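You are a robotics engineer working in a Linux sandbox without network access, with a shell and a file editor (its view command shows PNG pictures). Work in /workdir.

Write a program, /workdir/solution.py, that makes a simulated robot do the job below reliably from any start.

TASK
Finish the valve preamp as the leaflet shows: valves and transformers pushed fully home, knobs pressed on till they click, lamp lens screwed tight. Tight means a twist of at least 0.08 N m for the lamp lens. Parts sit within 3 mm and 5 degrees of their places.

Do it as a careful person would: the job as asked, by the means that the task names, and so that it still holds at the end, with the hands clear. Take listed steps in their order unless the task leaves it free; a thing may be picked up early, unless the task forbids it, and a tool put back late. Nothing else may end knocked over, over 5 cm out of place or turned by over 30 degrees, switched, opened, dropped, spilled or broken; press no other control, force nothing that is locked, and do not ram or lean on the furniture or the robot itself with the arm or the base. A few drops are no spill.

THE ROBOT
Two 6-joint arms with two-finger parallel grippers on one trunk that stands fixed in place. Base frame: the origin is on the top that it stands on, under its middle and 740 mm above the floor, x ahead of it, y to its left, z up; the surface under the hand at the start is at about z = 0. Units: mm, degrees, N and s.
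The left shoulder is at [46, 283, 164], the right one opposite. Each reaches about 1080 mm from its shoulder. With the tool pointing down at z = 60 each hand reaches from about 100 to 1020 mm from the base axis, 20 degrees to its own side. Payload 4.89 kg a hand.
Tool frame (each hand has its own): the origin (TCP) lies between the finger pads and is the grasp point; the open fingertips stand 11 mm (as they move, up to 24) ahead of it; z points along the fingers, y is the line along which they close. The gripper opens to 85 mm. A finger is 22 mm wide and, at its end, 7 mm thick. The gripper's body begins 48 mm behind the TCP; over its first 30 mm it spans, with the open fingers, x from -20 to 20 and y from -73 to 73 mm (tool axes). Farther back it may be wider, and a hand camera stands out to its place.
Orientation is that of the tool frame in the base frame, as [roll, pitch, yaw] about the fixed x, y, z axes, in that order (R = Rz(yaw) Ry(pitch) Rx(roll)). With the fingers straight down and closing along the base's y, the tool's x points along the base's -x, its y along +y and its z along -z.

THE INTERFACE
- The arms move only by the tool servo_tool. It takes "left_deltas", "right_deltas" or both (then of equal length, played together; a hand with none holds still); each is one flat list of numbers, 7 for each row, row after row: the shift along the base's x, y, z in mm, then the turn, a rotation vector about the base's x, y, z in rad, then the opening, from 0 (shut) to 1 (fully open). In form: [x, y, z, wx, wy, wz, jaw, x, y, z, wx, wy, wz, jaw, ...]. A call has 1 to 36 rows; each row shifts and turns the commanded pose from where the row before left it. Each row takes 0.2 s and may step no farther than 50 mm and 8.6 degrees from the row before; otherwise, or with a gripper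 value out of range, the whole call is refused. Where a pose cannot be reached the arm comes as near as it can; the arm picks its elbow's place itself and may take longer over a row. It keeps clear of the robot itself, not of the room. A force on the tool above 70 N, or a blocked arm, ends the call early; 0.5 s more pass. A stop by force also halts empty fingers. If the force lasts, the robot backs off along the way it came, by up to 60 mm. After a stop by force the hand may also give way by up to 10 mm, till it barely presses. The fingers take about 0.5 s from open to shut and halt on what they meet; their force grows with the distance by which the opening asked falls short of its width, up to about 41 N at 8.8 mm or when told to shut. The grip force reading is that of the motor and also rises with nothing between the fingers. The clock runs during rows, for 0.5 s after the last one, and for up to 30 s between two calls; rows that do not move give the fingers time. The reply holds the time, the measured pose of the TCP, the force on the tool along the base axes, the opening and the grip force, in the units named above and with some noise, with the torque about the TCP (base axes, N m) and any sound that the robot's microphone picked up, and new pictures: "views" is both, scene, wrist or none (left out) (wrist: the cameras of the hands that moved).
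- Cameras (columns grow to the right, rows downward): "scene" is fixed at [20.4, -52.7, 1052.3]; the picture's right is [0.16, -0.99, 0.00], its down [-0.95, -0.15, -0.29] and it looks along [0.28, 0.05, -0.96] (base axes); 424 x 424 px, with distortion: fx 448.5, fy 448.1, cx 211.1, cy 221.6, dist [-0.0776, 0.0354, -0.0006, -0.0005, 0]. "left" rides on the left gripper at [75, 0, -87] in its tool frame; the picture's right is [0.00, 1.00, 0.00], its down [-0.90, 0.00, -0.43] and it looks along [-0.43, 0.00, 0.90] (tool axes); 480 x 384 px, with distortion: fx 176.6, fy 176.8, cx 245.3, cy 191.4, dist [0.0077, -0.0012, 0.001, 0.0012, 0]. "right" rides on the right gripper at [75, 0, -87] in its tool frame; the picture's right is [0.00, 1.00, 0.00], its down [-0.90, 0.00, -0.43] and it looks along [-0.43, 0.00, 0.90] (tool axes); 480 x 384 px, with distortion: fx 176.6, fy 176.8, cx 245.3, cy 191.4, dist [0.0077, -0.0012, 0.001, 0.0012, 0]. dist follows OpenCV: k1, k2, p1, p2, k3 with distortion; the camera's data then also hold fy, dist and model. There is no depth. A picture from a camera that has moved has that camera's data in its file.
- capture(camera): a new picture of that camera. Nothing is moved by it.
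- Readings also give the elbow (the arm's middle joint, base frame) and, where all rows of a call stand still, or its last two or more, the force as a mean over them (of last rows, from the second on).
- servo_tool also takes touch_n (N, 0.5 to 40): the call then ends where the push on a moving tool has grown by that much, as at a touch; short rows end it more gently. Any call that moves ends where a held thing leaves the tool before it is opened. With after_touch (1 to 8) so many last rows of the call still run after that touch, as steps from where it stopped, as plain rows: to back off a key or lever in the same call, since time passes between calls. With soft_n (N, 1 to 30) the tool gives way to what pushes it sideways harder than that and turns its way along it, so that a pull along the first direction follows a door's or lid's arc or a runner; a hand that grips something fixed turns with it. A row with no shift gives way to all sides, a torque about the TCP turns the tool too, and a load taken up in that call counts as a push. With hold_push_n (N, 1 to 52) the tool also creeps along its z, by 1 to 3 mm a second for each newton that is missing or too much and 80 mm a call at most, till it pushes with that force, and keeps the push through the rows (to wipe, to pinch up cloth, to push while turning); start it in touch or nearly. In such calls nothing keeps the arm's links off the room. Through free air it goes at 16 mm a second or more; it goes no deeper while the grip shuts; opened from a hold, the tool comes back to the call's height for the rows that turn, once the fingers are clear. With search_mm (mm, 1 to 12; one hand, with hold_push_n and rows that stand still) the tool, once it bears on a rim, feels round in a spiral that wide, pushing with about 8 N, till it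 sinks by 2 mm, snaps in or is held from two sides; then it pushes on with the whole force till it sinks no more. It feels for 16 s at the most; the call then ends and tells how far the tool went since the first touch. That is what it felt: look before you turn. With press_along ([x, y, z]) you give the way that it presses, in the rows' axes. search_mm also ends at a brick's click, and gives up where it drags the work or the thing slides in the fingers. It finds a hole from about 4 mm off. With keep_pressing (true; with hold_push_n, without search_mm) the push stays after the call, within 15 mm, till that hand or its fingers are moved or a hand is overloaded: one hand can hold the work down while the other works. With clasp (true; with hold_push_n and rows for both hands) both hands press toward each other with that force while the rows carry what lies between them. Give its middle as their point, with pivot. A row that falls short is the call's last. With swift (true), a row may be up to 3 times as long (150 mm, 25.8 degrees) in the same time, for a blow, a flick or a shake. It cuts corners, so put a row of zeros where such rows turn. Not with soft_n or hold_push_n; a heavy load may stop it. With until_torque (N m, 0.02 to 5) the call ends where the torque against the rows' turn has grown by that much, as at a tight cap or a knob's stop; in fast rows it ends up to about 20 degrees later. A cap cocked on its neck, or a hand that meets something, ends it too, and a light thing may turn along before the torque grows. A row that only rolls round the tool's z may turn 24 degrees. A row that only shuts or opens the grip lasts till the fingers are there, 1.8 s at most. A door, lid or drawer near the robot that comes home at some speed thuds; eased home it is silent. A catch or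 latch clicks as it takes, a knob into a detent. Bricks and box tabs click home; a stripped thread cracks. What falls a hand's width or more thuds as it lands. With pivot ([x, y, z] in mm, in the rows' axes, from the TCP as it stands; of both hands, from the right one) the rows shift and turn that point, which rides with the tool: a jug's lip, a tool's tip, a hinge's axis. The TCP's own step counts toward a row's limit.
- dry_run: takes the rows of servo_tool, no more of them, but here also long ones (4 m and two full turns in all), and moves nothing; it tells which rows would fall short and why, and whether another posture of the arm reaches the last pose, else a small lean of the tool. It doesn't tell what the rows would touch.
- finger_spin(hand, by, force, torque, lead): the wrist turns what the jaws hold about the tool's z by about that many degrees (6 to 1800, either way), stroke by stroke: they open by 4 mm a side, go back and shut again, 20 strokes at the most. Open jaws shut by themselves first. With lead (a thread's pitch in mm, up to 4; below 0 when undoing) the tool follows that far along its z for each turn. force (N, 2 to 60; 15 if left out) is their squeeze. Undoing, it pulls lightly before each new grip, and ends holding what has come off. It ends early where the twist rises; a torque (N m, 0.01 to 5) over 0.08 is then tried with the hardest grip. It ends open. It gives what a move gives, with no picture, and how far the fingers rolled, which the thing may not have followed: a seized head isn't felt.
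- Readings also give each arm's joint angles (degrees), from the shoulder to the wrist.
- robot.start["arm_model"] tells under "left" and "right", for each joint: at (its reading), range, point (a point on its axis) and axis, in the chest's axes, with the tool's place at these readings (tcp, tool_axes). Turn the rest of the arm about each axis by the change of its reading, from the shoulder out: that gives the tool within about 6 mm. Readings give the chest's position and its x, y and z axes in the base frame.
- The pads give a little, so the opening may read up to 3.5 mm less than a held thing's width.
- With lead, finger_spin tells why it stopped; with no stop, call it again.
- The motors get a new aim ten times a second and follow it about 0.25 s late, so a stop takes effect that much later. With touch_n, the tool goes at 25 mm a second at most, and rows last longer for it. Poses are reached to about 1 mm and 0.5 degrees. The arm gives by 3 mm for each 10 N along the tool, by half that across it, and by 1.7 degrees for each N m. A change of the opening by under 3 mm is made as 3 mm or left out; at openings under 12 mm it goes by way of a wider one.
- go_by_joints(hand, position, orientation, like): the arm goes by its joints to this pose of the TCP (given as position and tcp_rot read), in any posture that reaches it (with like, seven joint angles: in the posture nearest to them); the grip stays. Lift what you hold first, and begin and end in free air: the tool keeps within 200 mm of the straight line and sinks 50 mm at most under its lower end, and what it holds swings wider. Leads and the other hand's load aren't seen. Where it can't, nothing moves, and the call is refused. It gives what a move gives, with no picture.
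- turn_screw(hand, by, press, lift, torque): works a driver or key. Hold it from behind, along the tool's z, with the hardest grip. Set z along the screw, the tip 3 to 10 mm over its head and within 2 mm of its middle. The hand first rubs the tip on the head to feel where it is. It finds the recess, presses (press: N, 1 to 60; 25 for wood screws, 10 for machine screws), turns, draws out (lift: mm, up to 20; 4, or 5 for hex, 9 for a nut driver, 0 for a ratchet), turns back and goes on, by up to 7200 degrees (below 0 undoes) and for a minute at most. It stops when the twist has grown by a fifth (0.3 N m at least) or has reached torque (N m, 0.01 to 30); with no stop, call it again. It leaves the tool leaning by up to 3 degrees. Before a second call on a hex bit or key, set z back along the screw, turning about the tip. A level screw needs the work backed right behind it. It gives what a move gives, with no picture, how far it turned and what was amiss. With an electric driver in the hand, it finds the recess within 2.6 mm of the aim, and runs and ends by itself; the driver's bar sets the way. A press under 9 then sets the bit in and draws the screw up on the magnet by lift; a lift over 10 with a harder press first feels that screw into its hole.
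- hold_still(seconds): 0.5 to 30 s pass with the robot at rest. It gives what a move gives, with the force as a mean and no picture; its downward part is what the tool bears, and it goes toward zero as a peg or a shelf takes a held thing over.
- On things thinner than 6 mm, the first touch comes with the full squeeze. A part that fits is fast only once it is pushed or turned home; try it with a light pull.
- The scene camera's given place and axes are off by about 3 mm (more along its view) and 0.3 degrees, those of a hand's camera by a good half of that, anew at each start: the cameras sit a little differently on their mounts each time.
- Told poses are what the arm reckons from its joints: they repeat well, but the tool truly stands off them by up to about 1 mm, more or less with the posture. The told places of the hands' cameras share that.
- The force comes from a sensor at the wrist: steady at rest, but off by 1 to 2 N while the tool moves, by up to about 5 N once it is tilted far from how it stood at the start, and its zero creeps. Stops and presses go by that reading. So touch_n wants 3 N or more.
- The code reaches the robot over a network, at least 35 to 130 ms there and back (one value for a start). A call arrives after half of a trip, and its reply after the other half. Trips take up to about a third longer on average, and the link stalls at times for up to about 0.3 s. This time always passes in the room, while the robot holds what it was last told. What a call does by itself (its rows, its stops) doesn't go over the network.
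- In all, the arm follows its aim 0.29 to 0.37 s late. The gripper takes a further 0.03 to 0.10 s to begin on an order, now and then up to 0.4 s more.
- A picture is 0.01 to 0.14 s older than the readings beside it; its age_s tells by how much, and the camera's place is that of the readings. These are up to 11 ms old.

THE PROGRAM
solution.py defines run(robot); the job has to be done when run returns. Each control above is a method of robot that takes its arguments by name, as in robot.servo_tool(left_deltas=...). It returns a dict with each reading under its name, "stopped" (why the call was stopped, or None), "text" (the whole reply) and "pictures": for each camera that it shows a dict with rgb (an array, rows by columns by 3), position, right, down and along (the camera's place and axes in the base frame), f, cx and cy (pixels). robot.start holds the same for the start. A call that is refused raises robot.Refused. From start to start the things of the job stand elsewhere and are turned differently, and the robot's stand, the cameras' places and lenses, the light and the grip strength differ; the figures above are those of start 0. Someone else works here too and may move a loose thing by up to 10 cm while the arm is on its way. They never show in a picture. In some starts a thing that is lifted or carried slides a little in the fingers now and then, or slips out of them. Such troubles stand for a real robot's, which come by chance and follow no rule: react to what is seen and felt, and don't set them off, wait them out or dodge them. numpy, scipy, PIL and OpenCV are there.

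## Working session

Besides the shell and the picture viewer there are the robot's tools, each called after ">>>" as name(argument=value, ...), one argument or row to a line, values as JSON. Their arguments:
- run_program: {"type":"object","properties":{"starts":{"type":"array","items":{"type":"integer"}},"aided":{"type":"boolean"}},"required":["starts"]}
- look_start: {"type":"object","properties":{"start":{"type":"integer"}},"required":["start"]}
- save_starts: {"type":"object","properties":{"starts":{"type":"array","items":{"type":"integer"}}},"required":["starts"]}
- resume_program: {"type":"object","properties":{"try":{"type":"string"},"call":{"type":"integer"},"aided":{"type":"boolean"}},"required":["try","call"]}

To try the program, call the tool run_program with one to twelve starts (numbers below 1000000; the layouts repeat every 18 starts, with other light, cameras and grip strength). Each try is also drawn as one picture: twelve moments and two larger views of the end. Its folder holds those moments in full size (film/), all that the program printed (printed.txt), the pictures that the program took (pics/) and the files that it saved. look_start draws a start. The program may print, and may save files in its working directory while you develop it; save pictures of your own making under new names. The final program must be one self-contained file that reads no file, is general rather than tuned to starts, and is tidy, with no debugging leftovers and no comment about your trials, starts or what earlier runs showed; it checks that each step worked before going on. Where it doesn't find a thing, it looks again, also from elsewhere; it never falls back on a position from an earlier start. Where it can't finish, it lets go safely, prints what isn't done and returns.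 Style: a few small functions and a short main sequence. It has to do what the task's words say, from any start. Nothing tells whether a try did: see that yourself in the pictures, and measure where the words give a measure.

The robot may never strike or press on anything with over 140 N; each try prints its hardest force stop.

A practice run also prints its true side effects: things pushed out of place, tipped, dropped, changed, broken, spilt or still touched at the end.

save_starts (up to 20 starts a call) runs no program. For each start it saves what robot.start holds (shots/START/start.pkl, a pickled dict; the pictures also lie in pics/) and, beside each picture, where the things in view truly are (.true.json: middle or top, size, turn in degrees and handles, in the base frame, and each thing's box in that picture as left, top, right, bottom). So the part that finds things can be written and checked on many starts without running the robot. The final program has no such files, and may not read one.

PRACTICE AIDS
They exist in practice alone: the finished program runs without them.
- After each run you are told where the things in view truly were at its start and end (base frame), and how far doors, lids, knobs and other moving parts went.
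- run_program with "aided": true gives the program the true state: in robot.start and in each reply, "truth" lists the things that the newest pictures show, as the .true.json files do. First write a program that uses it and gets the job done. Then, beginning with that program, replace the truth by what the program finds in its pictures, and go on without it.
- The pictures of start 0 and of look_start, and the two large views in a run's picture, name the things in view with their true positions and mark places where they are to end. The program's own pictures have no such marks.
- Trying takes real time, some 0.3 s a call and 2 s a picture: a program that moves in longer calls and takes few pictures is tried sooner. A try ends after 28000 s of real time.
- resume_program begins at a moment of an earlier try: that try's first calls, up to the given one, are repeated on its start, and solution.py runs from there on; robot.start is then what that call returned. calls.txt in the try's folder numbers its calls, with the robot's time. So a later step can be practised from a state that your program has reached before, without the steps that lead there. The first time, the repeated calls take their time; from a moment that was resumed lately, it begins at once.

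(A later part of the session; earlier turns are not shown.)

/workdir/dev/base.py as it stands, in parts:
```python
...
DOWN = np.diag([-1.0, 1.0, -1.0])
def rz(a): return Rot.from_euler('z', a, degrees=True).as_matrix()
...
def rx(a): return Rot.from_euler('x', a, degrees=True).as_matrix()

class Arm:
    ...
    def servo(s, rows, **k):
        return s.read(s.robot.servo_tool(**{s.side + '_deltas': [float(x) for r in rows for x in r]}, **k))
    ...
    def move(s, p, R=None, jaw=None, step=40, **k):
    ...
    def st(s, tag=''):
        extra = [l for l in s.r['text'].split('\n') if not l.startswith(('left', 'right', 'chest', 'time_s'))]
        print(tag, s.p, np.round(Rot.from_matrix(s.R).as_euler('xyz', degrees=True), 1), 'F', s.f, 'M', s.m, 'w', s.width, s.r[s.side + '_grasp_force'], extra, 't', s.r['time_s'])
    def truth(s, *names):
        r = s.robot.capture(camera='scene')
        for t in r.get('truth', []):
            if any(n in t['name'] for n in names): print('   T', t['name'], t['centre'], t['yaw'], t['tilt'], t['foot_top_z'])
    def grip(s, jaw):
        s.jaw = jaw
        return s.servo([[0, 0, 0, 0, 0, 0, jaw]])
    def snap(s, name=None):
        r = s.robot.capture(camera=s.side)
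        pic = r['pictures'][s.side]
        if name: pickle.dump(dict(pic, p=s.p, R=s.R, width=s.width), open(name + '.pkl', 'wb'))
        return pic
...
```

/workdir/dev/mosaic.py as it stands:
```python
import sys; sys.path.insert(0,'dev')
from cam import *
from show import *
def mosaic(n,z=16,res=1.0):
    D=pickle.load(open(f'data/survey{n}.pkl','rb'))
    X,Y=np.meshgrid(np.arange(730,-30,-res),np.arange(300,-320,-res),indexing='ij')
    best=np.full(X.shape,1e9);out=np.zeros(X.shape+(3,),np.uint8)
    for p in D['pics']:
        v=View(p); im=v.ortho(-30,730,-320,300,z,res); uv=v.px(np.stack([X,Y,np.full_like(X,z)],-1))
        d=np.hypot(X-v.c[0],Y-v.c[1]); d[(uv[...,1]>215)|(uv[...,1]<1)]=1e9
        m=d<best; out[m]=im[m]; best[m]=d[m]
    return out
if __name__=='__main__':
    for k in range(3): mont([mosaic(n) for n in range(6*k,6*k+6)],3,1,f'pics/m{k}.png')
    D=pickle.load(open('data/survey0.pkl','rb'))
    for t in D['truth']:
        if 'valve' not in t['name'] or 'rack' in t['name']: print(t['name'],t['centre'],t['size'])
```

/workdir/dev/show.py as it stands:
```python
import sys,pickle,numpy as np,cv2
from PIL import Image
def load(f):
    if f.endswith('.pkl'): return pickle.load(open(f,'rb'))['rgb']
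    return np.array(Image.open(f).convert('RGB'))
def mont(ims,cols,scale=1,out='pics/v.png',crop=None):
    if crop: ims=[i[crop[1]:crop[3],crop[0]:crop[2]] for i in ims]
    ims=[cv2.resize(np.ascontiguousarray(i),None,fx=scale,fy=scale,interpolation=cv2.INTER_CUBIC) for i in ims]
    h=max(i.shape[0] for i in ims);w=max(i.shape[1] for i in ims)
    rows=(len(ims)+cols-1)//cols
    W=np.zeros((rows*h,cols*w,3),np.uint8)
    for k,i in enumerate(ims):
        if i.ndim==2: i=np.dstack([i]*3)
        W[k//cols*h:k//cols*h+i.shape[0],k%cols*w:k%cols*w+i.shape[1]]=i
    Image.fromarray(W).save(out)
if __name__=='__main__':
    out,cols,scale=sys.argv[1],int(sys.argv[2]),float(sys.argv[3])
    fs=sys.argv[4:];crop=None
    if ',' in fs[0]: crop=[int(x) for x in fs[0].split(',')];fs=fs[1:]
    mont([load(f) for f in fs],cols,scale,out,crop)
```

View /workdir/pics/m0.png

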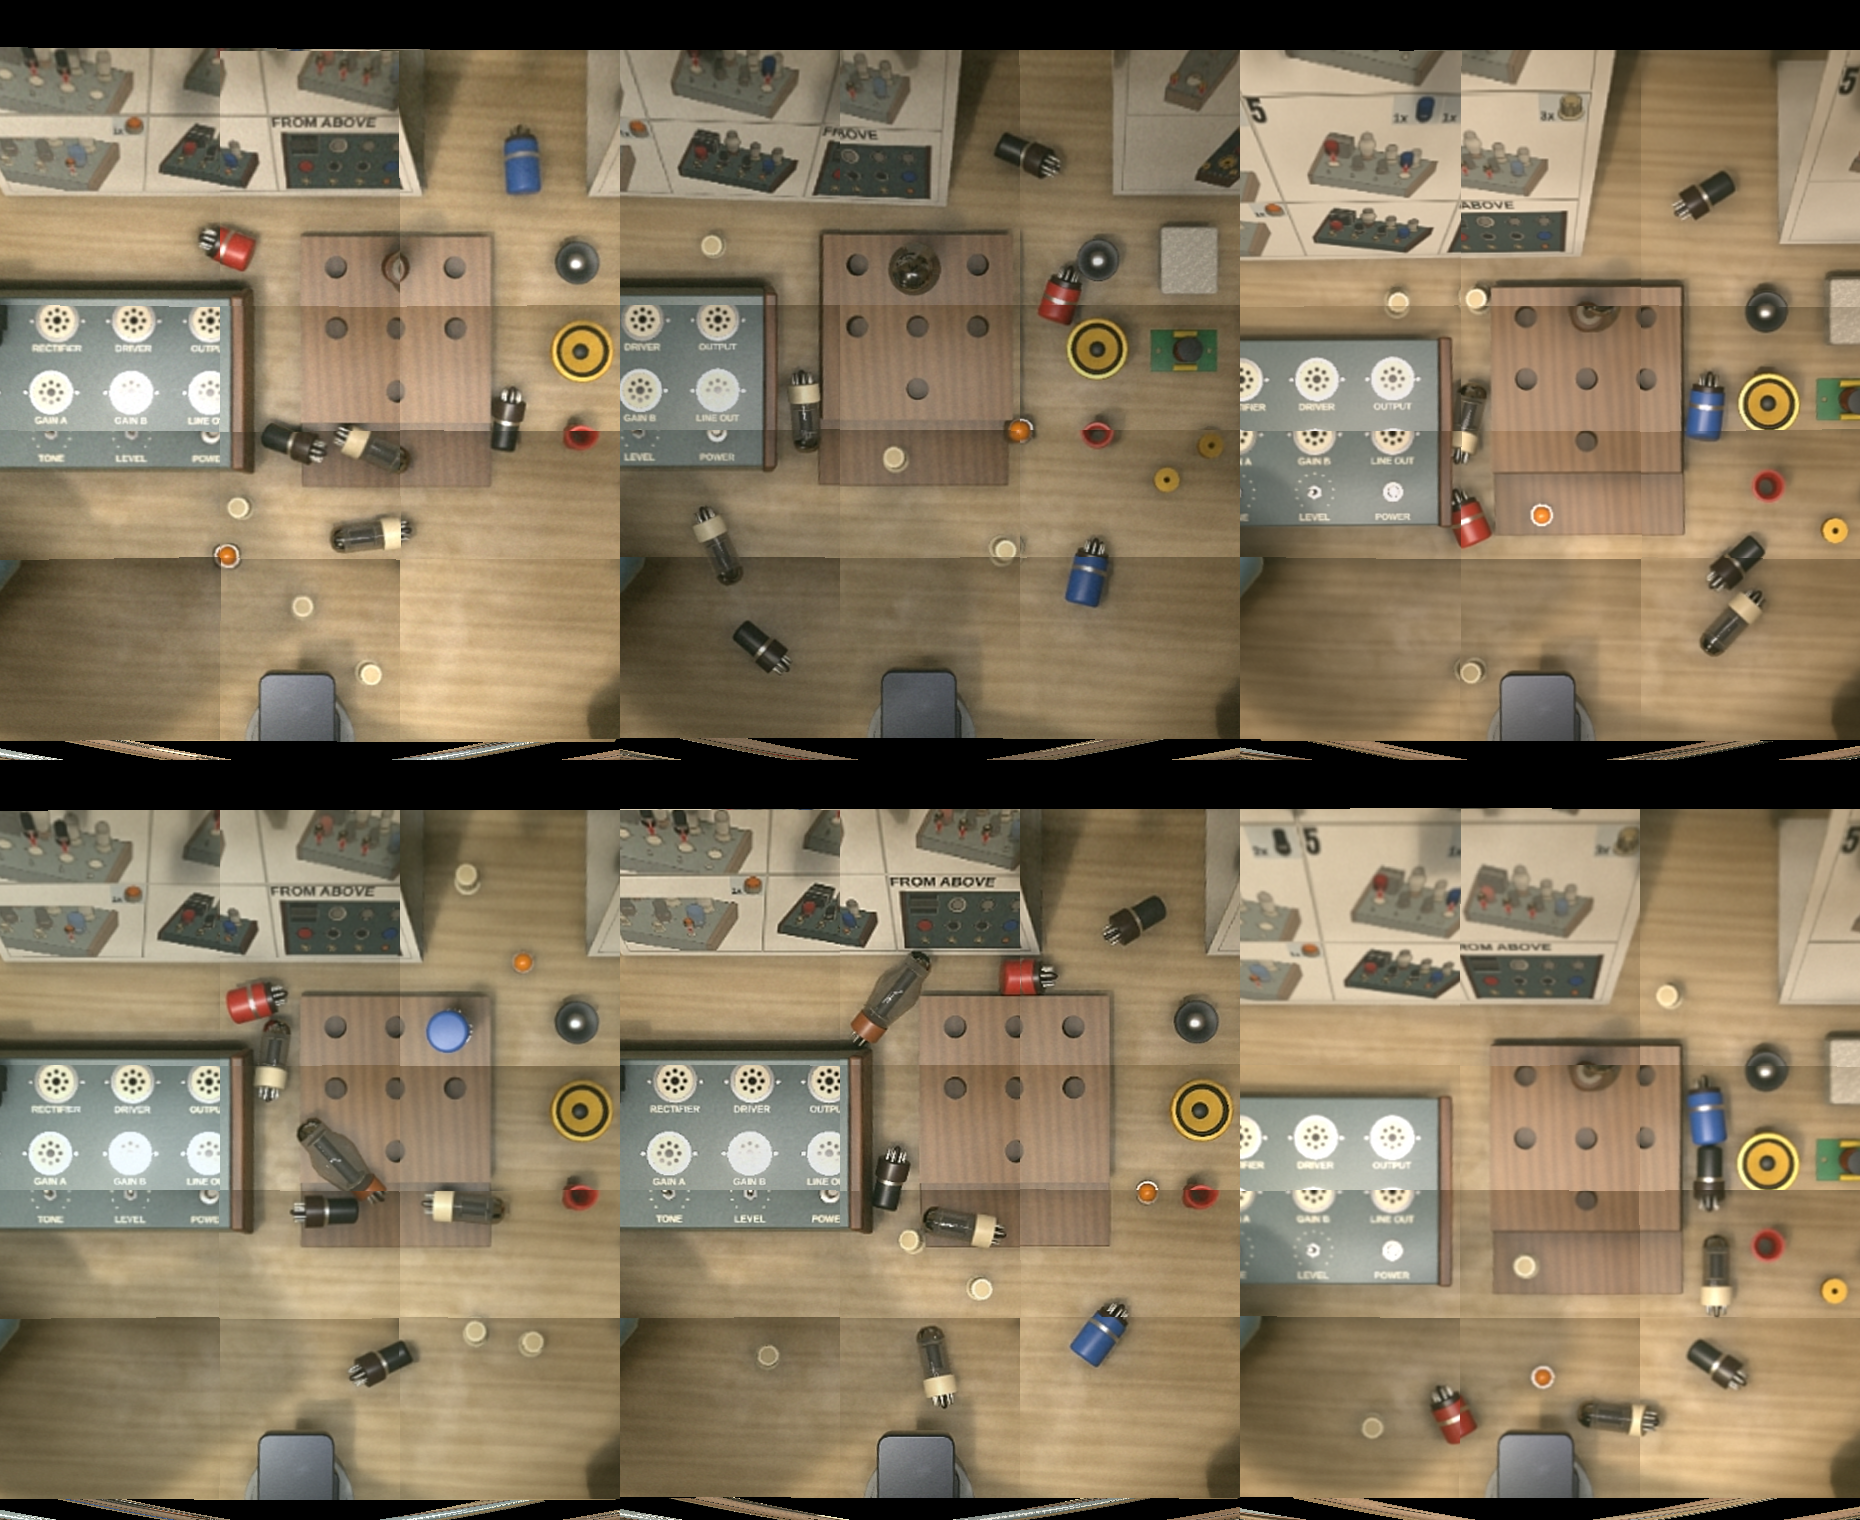

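View /workdir/pics/m1.png

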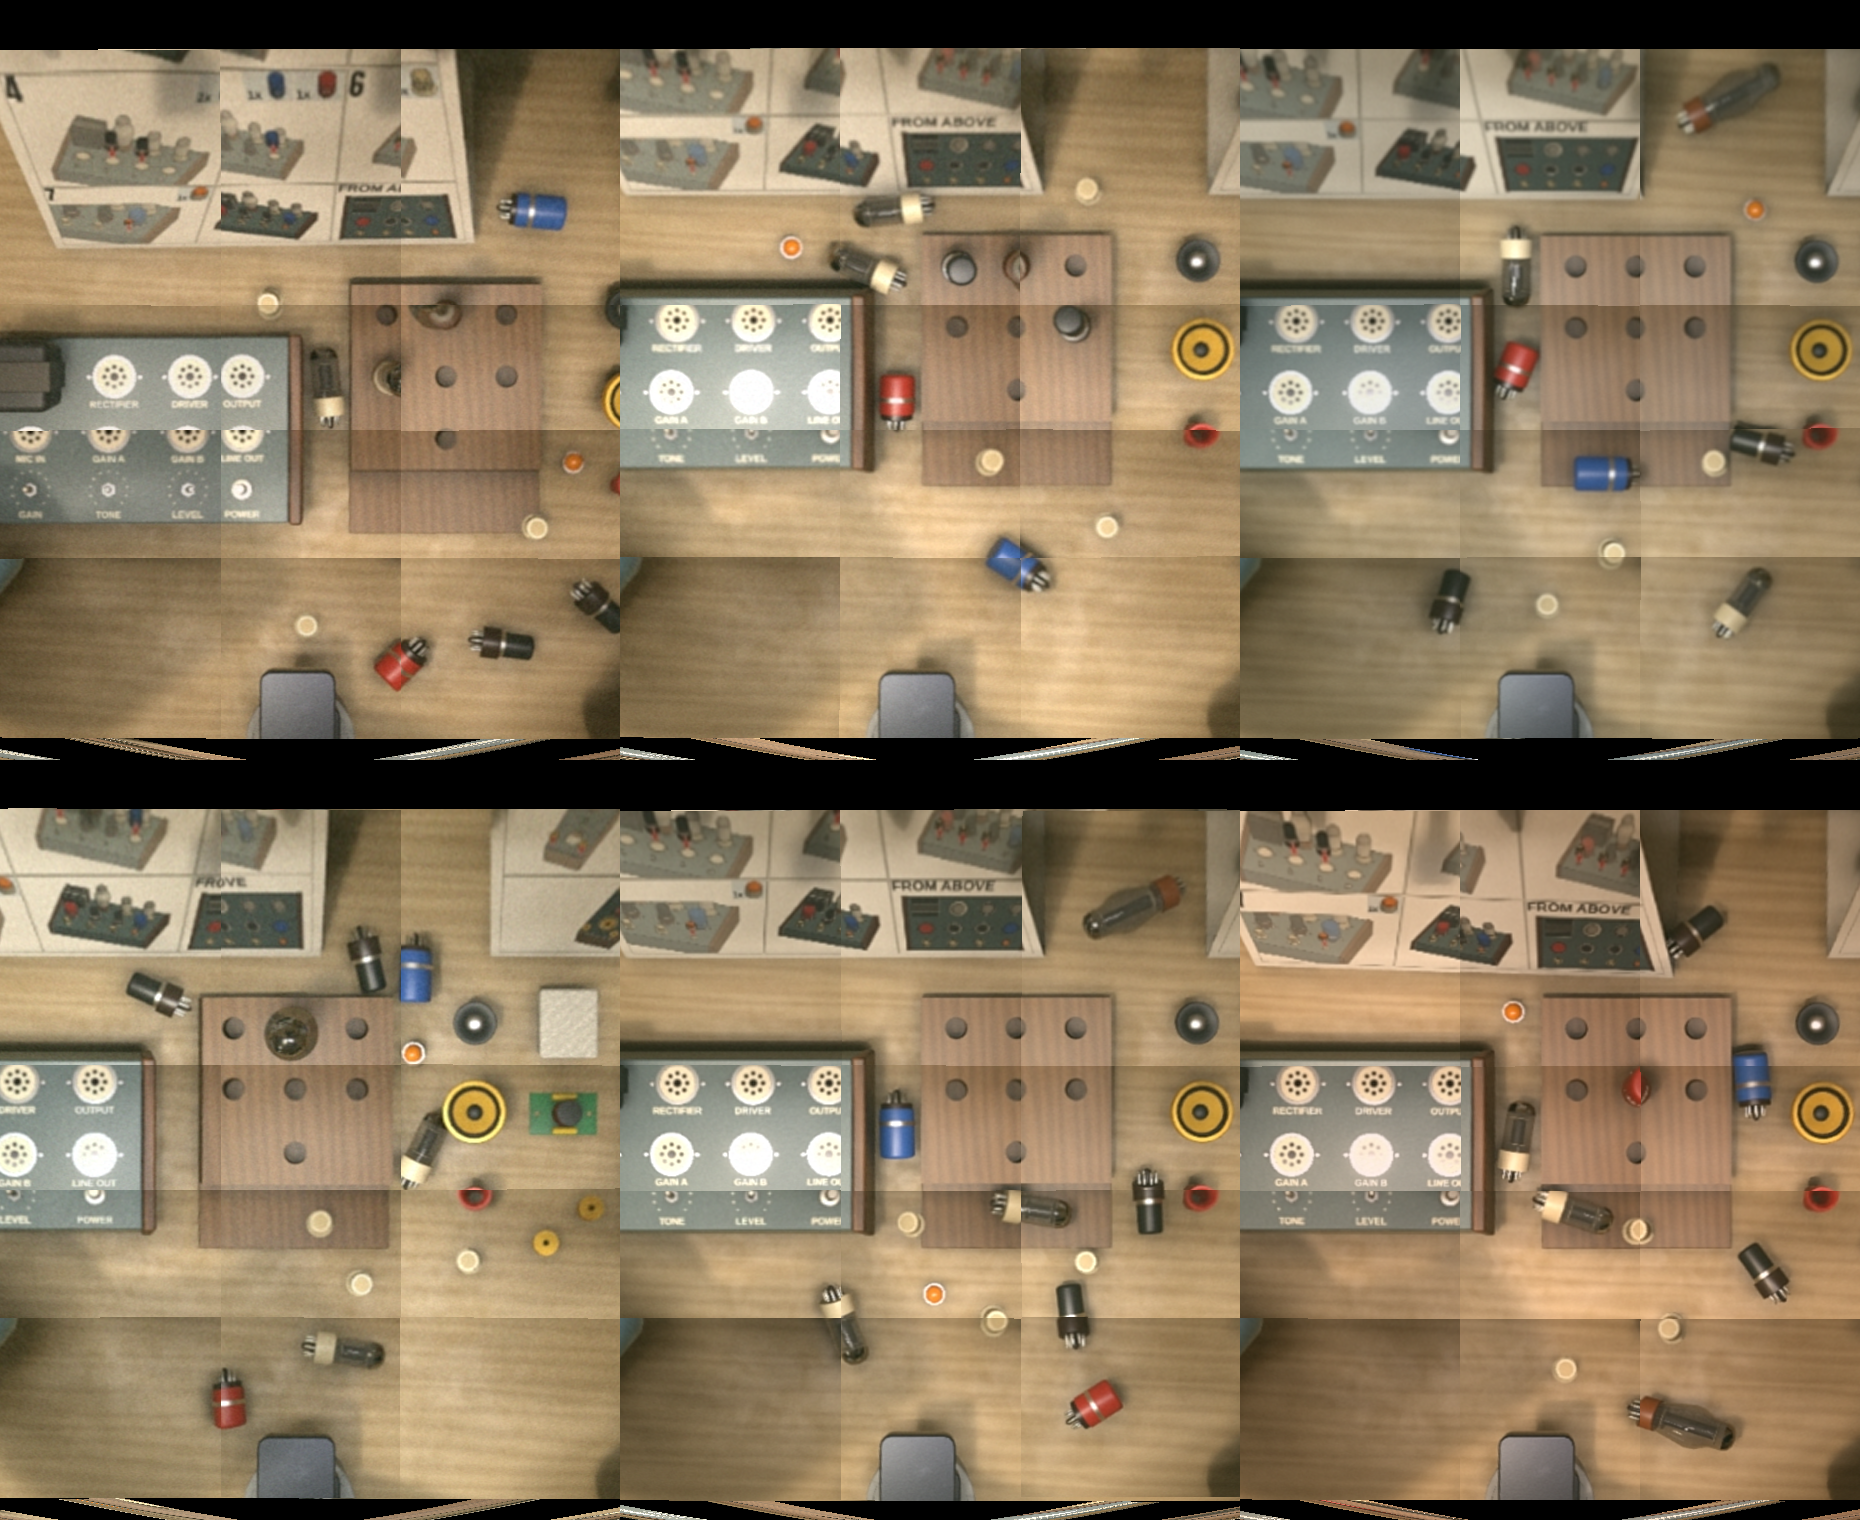

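View /workdir/pics/m2.png

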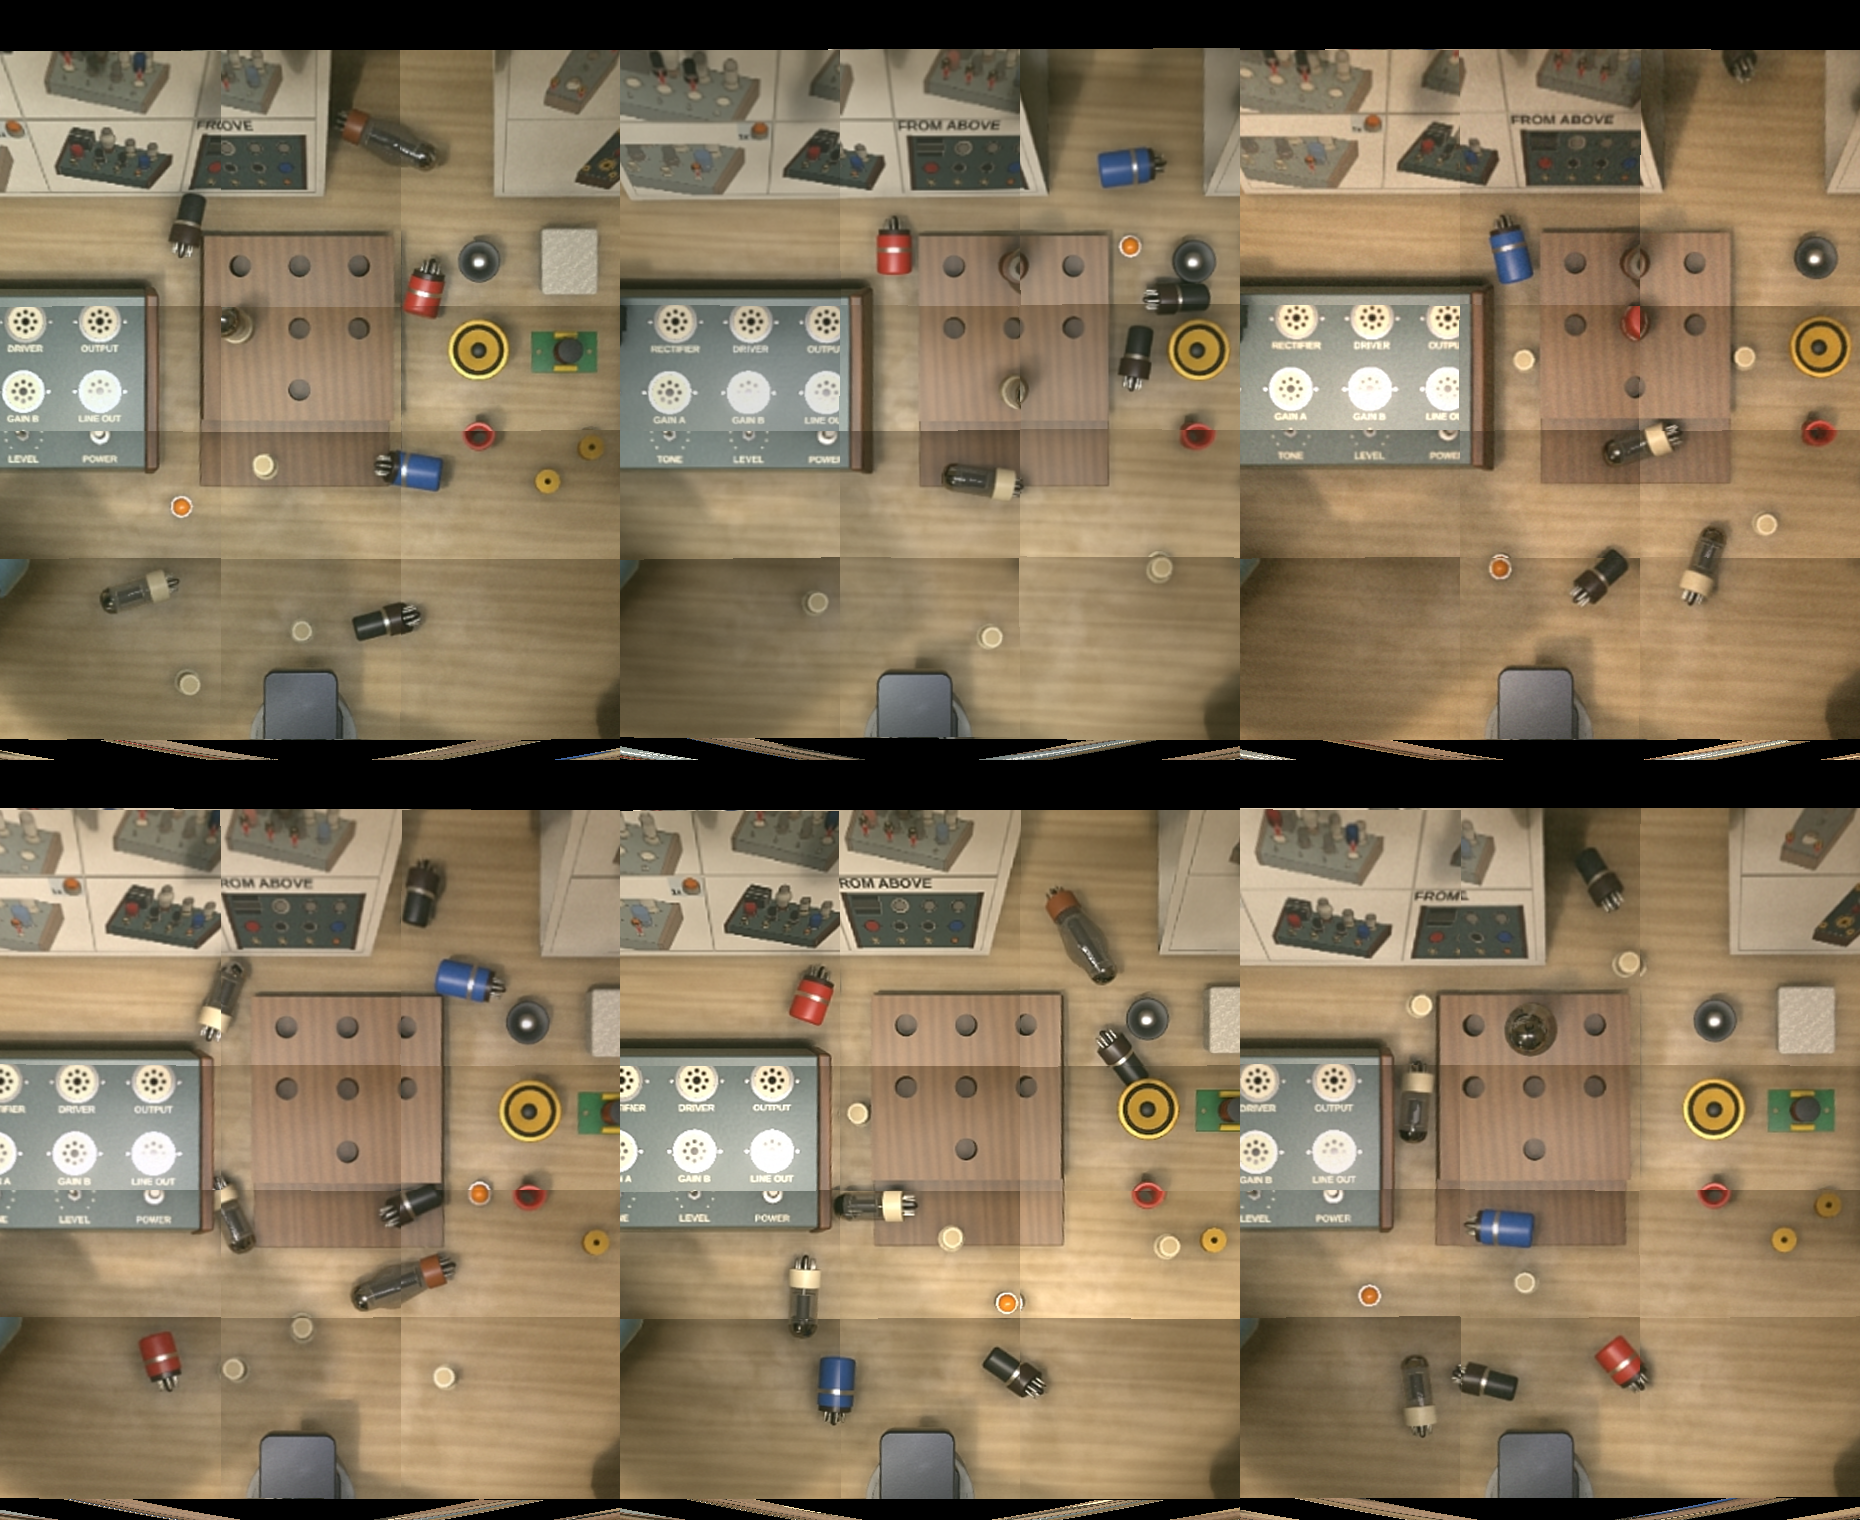

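```bash
cd /workdir
cat dev/base.py > solution.py; cat >> solution.py <<'E'

def dry(arm, p, R):
    d = np.array(p, float) - arm.p; w = Rot.from_matrix(R @ arm.R.T).as_rotvec()
    r = arm.robot.dry_run(**{arm.side + '_deltas': [*map(float, d), *map(float, w), 0.5]})
    return r

def run(robot):
    L = Arm(robot, 'left'); A = Arm(robot, 'right')
    L.move([450, 420, 380], DOWN); A.move([450, -420, 380], DOWN)
    for a in (-25, -50, -75):
        A.move([60 + 430 * np.cos(np.radians(a + 18)), -420 + 430 * np.sin(np.radians(a + 18)), 380], rz(a) @ DOWN)
    print(A.q)
    L.move([250, 100, 250], DOWN)
    r = dry(L, [184, 205, 28], DOWN); print(r.keys(), r['text'])
    for p in ([139, 164, 28], [80, 158, 28], [200, 230, 28], [220, 280, 28], [126, -298, 28], [86, -199, 28], [57, -69, 28], [100, 2, 28], [60, 0, 28], [45, 114, 28], [681, -195, 28]):
        for yaw in (0, -90):
            print(p, yaw, dry(L, p, rz(yaw) @ DOWN)['text'][:260])
    L.move([196, -70, 150], rz(-82) @ DOWN, jaw=0.6)
    robot.capture(camera='scene')
    L.move([193, -88, 60]); L.move([193, -88, 27], step=10); L.grip(0); L.st('grip'); L.snap('h0')
    L.move([193, -88, 120], step=20); L.truth('short')
    RL = rx(-45) @ rz(-90) @ DOWN; RR = rx(45) @ DOWN
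    C = np.array([230, 0, 140.])
    L.move(C - 12 * RL[:, 2], RL); L.st('hand'); print(L.q); L.snap('h1'); L.truth('short')
    for a in (-50, -25):
        A.move([60 + 430 * np.cos(np.radians(a + 18)), -420 + 430 * np.sin(np.radians(a + 18)), 380], rz(a) @ DOWN)
    A.move([350, -250, 300], DOWN)
    A.move(C - 130 * RR[:, 2], RR, jaw=0.55); A.st('pre'); print(A.q); A.snap('h2'); L.snap('h3')
    for d in (70, 60, 50, 40, 30, 20, 10):
        print(d, dry(A, C - d * RR[:, 2], RR)['text'][:300])
    A.move(C - 90 * RR[:, 2], RR); A.snap('h4')
    A.move(C - 42 * RR[:, 2], RR, step=5, touch_n=5); A.st('in'); L.snap('h5'); A.snap('h6'); L.truth('short')
    A.grip(0); A.st('closed'); L.st('left'); L.truth('short')
    L.grip(0.6); A.st('released'); L.truth('short')
    L.move(C - 60 * RL[:, 2], RL, jaw=1); L.snap('h7'); A.snap('h8')
    L.move([380, 300, 330], DOWN); L.move([380, 520, 330], DOWN)
    A.move([300, 50, 220], DOWN); A.truth('short'); A.snap('h9')
    A.move([404.3, 167.5, 200]); A.move([404.3, 167.5, 100], step=5, touch_n=4); A.st('touch'); A.truth('short')
    A.servo([[0] * 7] * 3, hold_push_n=32, search_mm=5); A.st('search'); A.truth('short', 'chassis')
    A.grip(0.55); A.move([404, 167, 220]); A.truth('short')
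E
```

```text
(no output)
```

>>> run_program(
  starts=[0],
  aided=true,
)

```text
start 0: the program ran to its end; ended at 89 s after 79 calls; force stops 0; side effects: none; picture: runs/009_start0/film.png
truly, at the start (base frame, mm): tall glass valve middle [465.0, -95.0, 62.0], turned -90.0 degrees; short glass valve middle [283.0, -70.0, 19.0], turned 169.0 degrees; short glass valve middle [196.0, -70.0, 16.0], turned -170.0 degrees; transformer module middle [486.0, 76.0, 17.0], turned -110.0 degrees; metal valve middle [287.0, 5.0, 19.0], turned 118.0 degrees; metal valve middle [314.0, -207.0, 16.0], turned -160.0 degrees; transformer module middle [572.0, -221.0, 17.0], turned -176.0 degrees; control knob middle [125.0, -1.0, 10.0], turned 14.0 degrees; control knob middle [224.0, 62.0, 10.0], turned 69.0 degrees; control knob middle [57.0, -69.0, 10.0], turned 136.0 degrees; lamp lens middle [175.0, 74.0, 10.0], turned -156.0 degrees; leaflet middle [634.0, 90.0, 133.0], turned -90.0 degrees; preamp chassis middle [350.0, 205.0, 52.0], turned -90.0 degrees; tweeter middle [470.0, -275.0, 12.0], turned -90.0 degrees; felt block middle [470.0, -365.0, 13.0], turned -90.0 degrees; woofer middle [380.0, -275.0, 19.0], turned -90.0 degrees
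truly, at the end (base frame, mm): tall glass valve middle [465.0, -95.0, 62.0], turned -90.0 degrees; short glass valve middle [283.0, -70.0, 19.0], turned 169.0 degrees; short glass valve middle [86.0, -66.0, 16.0], turned -1.0 degrees; transformer module middle [486.0, 76.0, 17.0], turned -110.0 degrees; metal valve middle [287.0, 5.0, 19.0], turned 118.0 degrees; metal valve middle [314.0, -207.0, 16.0], turned -160.0 degrees; transformer module middle [572.0, -221.0, 17.0], turned -176.0 degrees; control knob middle [125.0, -1.0, 10.0], turned 14.0 degrees; control knob middle [224.0, 62.0, 10.0], turned 69.0 degrees; control knob middle [52.0, -68.0, 10.0], turned 132.0 degrees; lamp lens middle [175.0, 74.0, 10.0], turned -156.0 degrees; preamp chassis middle [350.0, 205.0, 52.0], turned -90.0 degrees; leaflet middle [634.0, 90.0, 133.0], turned -90.0 degrees; valve rack middle [370.0, -95.0, 10.0], turned -90.0 degrees; yellow band t-shirt middle [578.0, 645.0, 35.0], its own corners (two of the hem, then the upper outer ends) [[659.0, 640.0, 2.0], [583.0, 622.0, 1.0], [562.0, 743.0, 1.0], [639.0, 572.0, 3.0]], the middle of its top edge [486.0, 698.0, 2.0], 17% lying open
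0.5] M [ 0.03 -0.11  0.  ] w 32.7 40.0 [] t 25.4
   T short glass valve [283.0, -70.0, 19.0] 169.0 92 [0.0, 39.0]
   T short glass valve [192.0, -70.0, 108.0] -176.0 91 [85.0, 132.0]
hand [230.1   8.7 148.8] [-179.5   45.2   90.3] F [-0.4  1.  -0.2] M [-0.09 -0.01  0.08] w 32.7 39.3 [] t 30.3
[27.4, -10.3, 0.0, 151.2, 165.6, 50.8, -53.6]
   T short glass valve [283.0, -70.0, 19.0] 169.0 92 [0.0, 39.0]
   T short glass valve [232.0, 13.0, 128.0] -140.0 137 [82.0, 173.0]
pre [230.4 -92.2 232.1] [ 135.2   -0.2 -179.8] F [ 1.6  0.1 -0.5] M [0.07 0.18 0.18] w 47.1 0.1 [] t 39.9
[7.3, -43.5, 0.0, 145.4, 108.6, 45.6, 10.0]
70 every row is in reach
60 every row is in reach
50 every row is in reach
40 every row is in reach
30 every row is in reach
20 every row is in reach
10 every row is in reach
in [229.7 -29.5 168.8] [ 134.9   -0.3 -179.7] F [ 1.   0.5 -0.2] M [-0.01  0.13  0.11] w 47.1 0.0 [] t 45.4
   T short glass valve [283.0, -70.0, 19.0] 169.0 92 [0.0, 39.0]
   T short glass valve [232.0, 13.0, 128.0] -140.0 137 [82.0, 173.0]
closed [230.2 -30.3 170.8] [ 134.8   -0.1 -179.8] F [ 1.9 -4.5  4.8] M [0.07 0.17 0.17] w 0.0 31.1 [] t 47.3
left [230.1   8.7 148.8] [-179.5   45.2   90.3] F [-0.4  1.  -0.2] M [-0.09 -0.01  0.08] w 32.7 39.3 [] t 30.3
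   T short glass valve [283.0, -70.0, 19.0] 169.0 92 [0.0, 39.0]
   T short glass valve [230.0, 16.0, 125.0] -140.0 135 [80.0, 171.0]
released [230.2 -30.3 170.8] [ 134.8   -0.1 -179.8] F [ 1.9 -4.5  4.8] M [0.07 0.17 0.17] w 0.0 31.1 [] t 47.3
   T short glass valve [283.0, -70.0, 19.0] 169.0 92 [0.0, 39.0]
   T short glass valve [157.0, -66.0, 16.0] -177.0 92 [-7.0, 39.0]
   T short glass valve [283.0, -70.0, 19.0] 169.0 92 [0.0, 39.0]
   T short glass valve [86.0, -66.0, 16.0] -1.0 92 [-8.0, 39.0]
touch [405.2 167.6  99.5] [-179.8   -0.2  179.9] F [ 0.1  0.6 -0.9] M [-0.07  0.02  0.01] w 0.0 33.0 [] t 66.1
   T short glass valve [283.0, -70.0, 19.0] 169.0 92 [0.0, 39.0]
   T short glass valve [86.0, -66.0, 16.0] -1.0 92 [-8.0, 39.0]
search [400.8 169.2  76.1] [-179.6   -0.1  179.9] F [-0.1 -4.8  7. ] M [-0.05  0.04 -0.04] w 0.0 33.0 ['the right tool went since the first touch: [-4.3, 1.4, 0.0]'] t 84.9
   T short glass valve [283.0, -70.0, 19.0] 169.0 92 [0.0, 39.0]
   T short glass valve [86.0, -66.0, 16.0] -1.0 92 [-8.0, 39.0]
   T preamp chassis [350.0, 205.0, 52.0] -90.0 0 [0.0, 104.0]
   T short glass valve [283.0, -70.0, 19.0] 169.0 92 [0.0, 39.0]
   T short glass valve [86.0, -66.0, 16.0] -1.0 92 [-8.0, 39.0]
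```

```bash
cd /workdir; d=$(ls -d runs/* | tail -1); grep -v '196.0, -70\|283.0, -70' $d/printed.txt | head -52 | cut -c1-250; python3 dev/show.py pics/v.png 3 1.3 $d/h{0,1,2,3,4,5,6,7,8}.pkl
```

```text
[-75.2, -10.8, 0.0, 94.7, 83.5, 90.0, -0.2]
dict_keys(['stopped', 'text', 'every row is in reach', 'truth', 'pictures']) every row is in reach
[139, 164, 28] 0 every row is in reach
[139, 164, 28] -90 every row is in reach
[80, 158, 28] 0 every row is in reach
[80, 158, 28] -90 every row is in reach
[200, 230, 28] 0 left hand would fall short: row 1 (row 1: the arm would meet the robot's body; short by 11.0 mm and 0.0 degrees; no clear posture reaches the last pose from here; it does with the tool turned by [0.0, 15.0, 0.0] degrees about the bas
[200, 230, 28] -90 left hand would fall short: row 1 (row 1: the arm would meet the robot's body; short by 11.0 mm and 4.0 degrees; no clear posture reaches the last pose from here; it does with the tool turned by [0.0, 15.0, 0.0] degrees about the b
[220, 280, 28] 0 left hand would fall short: row 1 (row 1: the arm would meet the robot's body; short by 34.0 mm and 0.0 degrees; no clear posture reaches the last pose from here; it does with the tool turned by [0.0, 15.0, 0.0] degrees about the bas
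[220, 280, 28] -90 left hand would fall short: row 1 (row 1: the arm would meet the robot's body; short by 31.0 mm and 9.0 degrees; no clear posture reaches the last pose from here; it does with the tool turned by [0.0, 15.0, 0.0] degrees about the b
[126, -298, 28] 0 left hand would fall short: row 1 (row 1: the arm would meet the other arm; short by 59.0 mm and 0.0 degrees; no clear posture reaches the last pose from here)
[126, -298, 28] -90 left hand would fall short: row 1 (row 1: the arm would meet the other arm; short by 54.0 mm and 10.0 degrees; no clear posture reaches the last pose from here; it does with the tool turned by [-11.0, -11.0, 0.0] degrees about the
[86, -199, 28] 0 every row is in reach
[86, -199, 28] -90 every row is in reach
[57, -69, 28] 0 left hand would fall short: row 1 (row 1: the arm would meet the robot's body; short by 11.0 mm and 0.0 degrees; no clear posture reaches the last pose from here)
[57, -69, 28] -90 every row is in reach
[100, 2, 28] 0 left hand would fall short: row 1 (row 1: the arm would meet the robot's body; short by 12.0 mm and 0.0 degrees; no clear posture reaches the last pose from here; it does with the tool turned by [-15.0, 0.0, 0.0] degrees about the base
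[100, 2, 28] -90 left hand would fall short: row 1 (row 1: the arm would meet the robot's body; short by 18.0 mm and 6.0 degrees; no clear posture reaches the last pose from here)
[60, 0, 28] 0 left hand would fall short: row 1 (row 1: the arm would meet the robot's body; short by 59.0 mm and 0.0 degrees; no clear posture reaches the last pose from here; it does with the tool turned by [-30.0, 0.0, 0.0] degrees about the base 
[60, 0, 28] -90 left hand would fall short: row 1 (row 1: the arm would meet the robot's body; short by 55.0 mm and 16.0 degrees; no clear posture reaches the last pose from here)
[45, 114, 28] 0 every row is in reach
[45, 114, 28] -90 every row is in reach
[681, -195, 28] 0 every row is in reach
[681, -195, 28] -90 every row is in reach
grip [193.  -88.3  27.1] [179.7  -0.1  98.2] F [-0.7 -0.1  0.5] M [ 0.03 -0.11  0.  ] w 32.7 40.0 [] t 25.4
   T short glass valve [192.0, -70.0, 108.0] -176.0 91 [85.0, 132.0]
hand [230.1   8.7 148.8] [-179.5   45.2   90.3] F [-0.4  1.  -0.2] M [-0.09 -0.01  0.08] w 32.7 39.3 [] t 30.3
[27.4, -10.3, 0.0, 151.2, 165.6, 50.8, -53.6]
   T short glass valve [232.0, 13.0, 128.0] -140.0 137 [82.0, 173.0]
pre [230.4 -92.2 232.1] [ 135.2   -0.2 -179.8] F [ 1.6  0.1 -0.5] M [0.07 0.18 0.18] w 47.1 0.1 [] t 39.9
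[7.3, -43.5, 0.0, 145.4, 108.6, 45.6, 10.0]
70 every row is in reach
60 every row is in reach
50 every row is in reach
40 every row is in reach
30 every row is in reach
20 every row is in reach
10 every row is in reach
in [229.7 -29.5 168.8] [ 134.9   -0.3 -179.7] F [ 1.   0.5 -0.2] M [-0.01  0.13  0.11] w 47.1 0.0 [] t 45.4
   T short glass valve [232.0, 13.0, 128.0] -140.0 137 [82.0, 173.0]
closed [230.2 -30.3 170.8] [ 134.8   -0.1 -179.8] F [ 1.9 -4.5  4.8] M [0.07 0.17 0.17] w 0.0 31.1 [] t 47.3
left [230.1   8.7 148.8] [-179.5   45.2   90.3] F [-0.4  1.  -0.2] M [-0.09 -0.01  0.08] w 32.7 39.3 [] t 30.3
   T short glass valve [230.0, 16.0, 125.0] -140.0 135 [80.0, 171.0]
released [230.2 -30.3 170.8] [ 134.8   -0.1 -179.8] F [ 1.9 -4.5  4.8] M [0.07 0.17 0.17] w 0.0 31.1 [] t 47.3
   T short glass valve [157.0, -66.0, 16.0] -177.0 92 [-7.0, 39.0]
   T short glass valve [86.0, -66.0, 16.0] -1.0 92 [-8.0, 39.0]
touch [405.2 167.6  99.5] [-179.8   -0.2  179.9] F [ 0.1  0.6 -0.9] M [-0.07  0.02  0.01] w 0.0 33.0 [] t 66.1
   T short glass valve [86.0, -66.0, 16.0] -1.0 92 [-8.0, 39.0]
search [400.8 169.2  76.1] [-179.6   -0.1  179.9] F [-0.1 -4.8  7. ] M [-0.05  0.04 -0.04] w 0.0 33.0 ['the right tool went since the first touch: [-4.3, 1.4, 0.0]'] t 84.9
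   T short glass valve [86.0, -66.0, 16.0] -1.0 92 [-8.0, 39.0]
   T preamp chassis [350.0, 205.0, 52.0] -90.0 0 [0.0, 104.0]
   T short glass valve [86.0, -66.0, 16.0] -1.0 92 [-8.0, 39.0]
```

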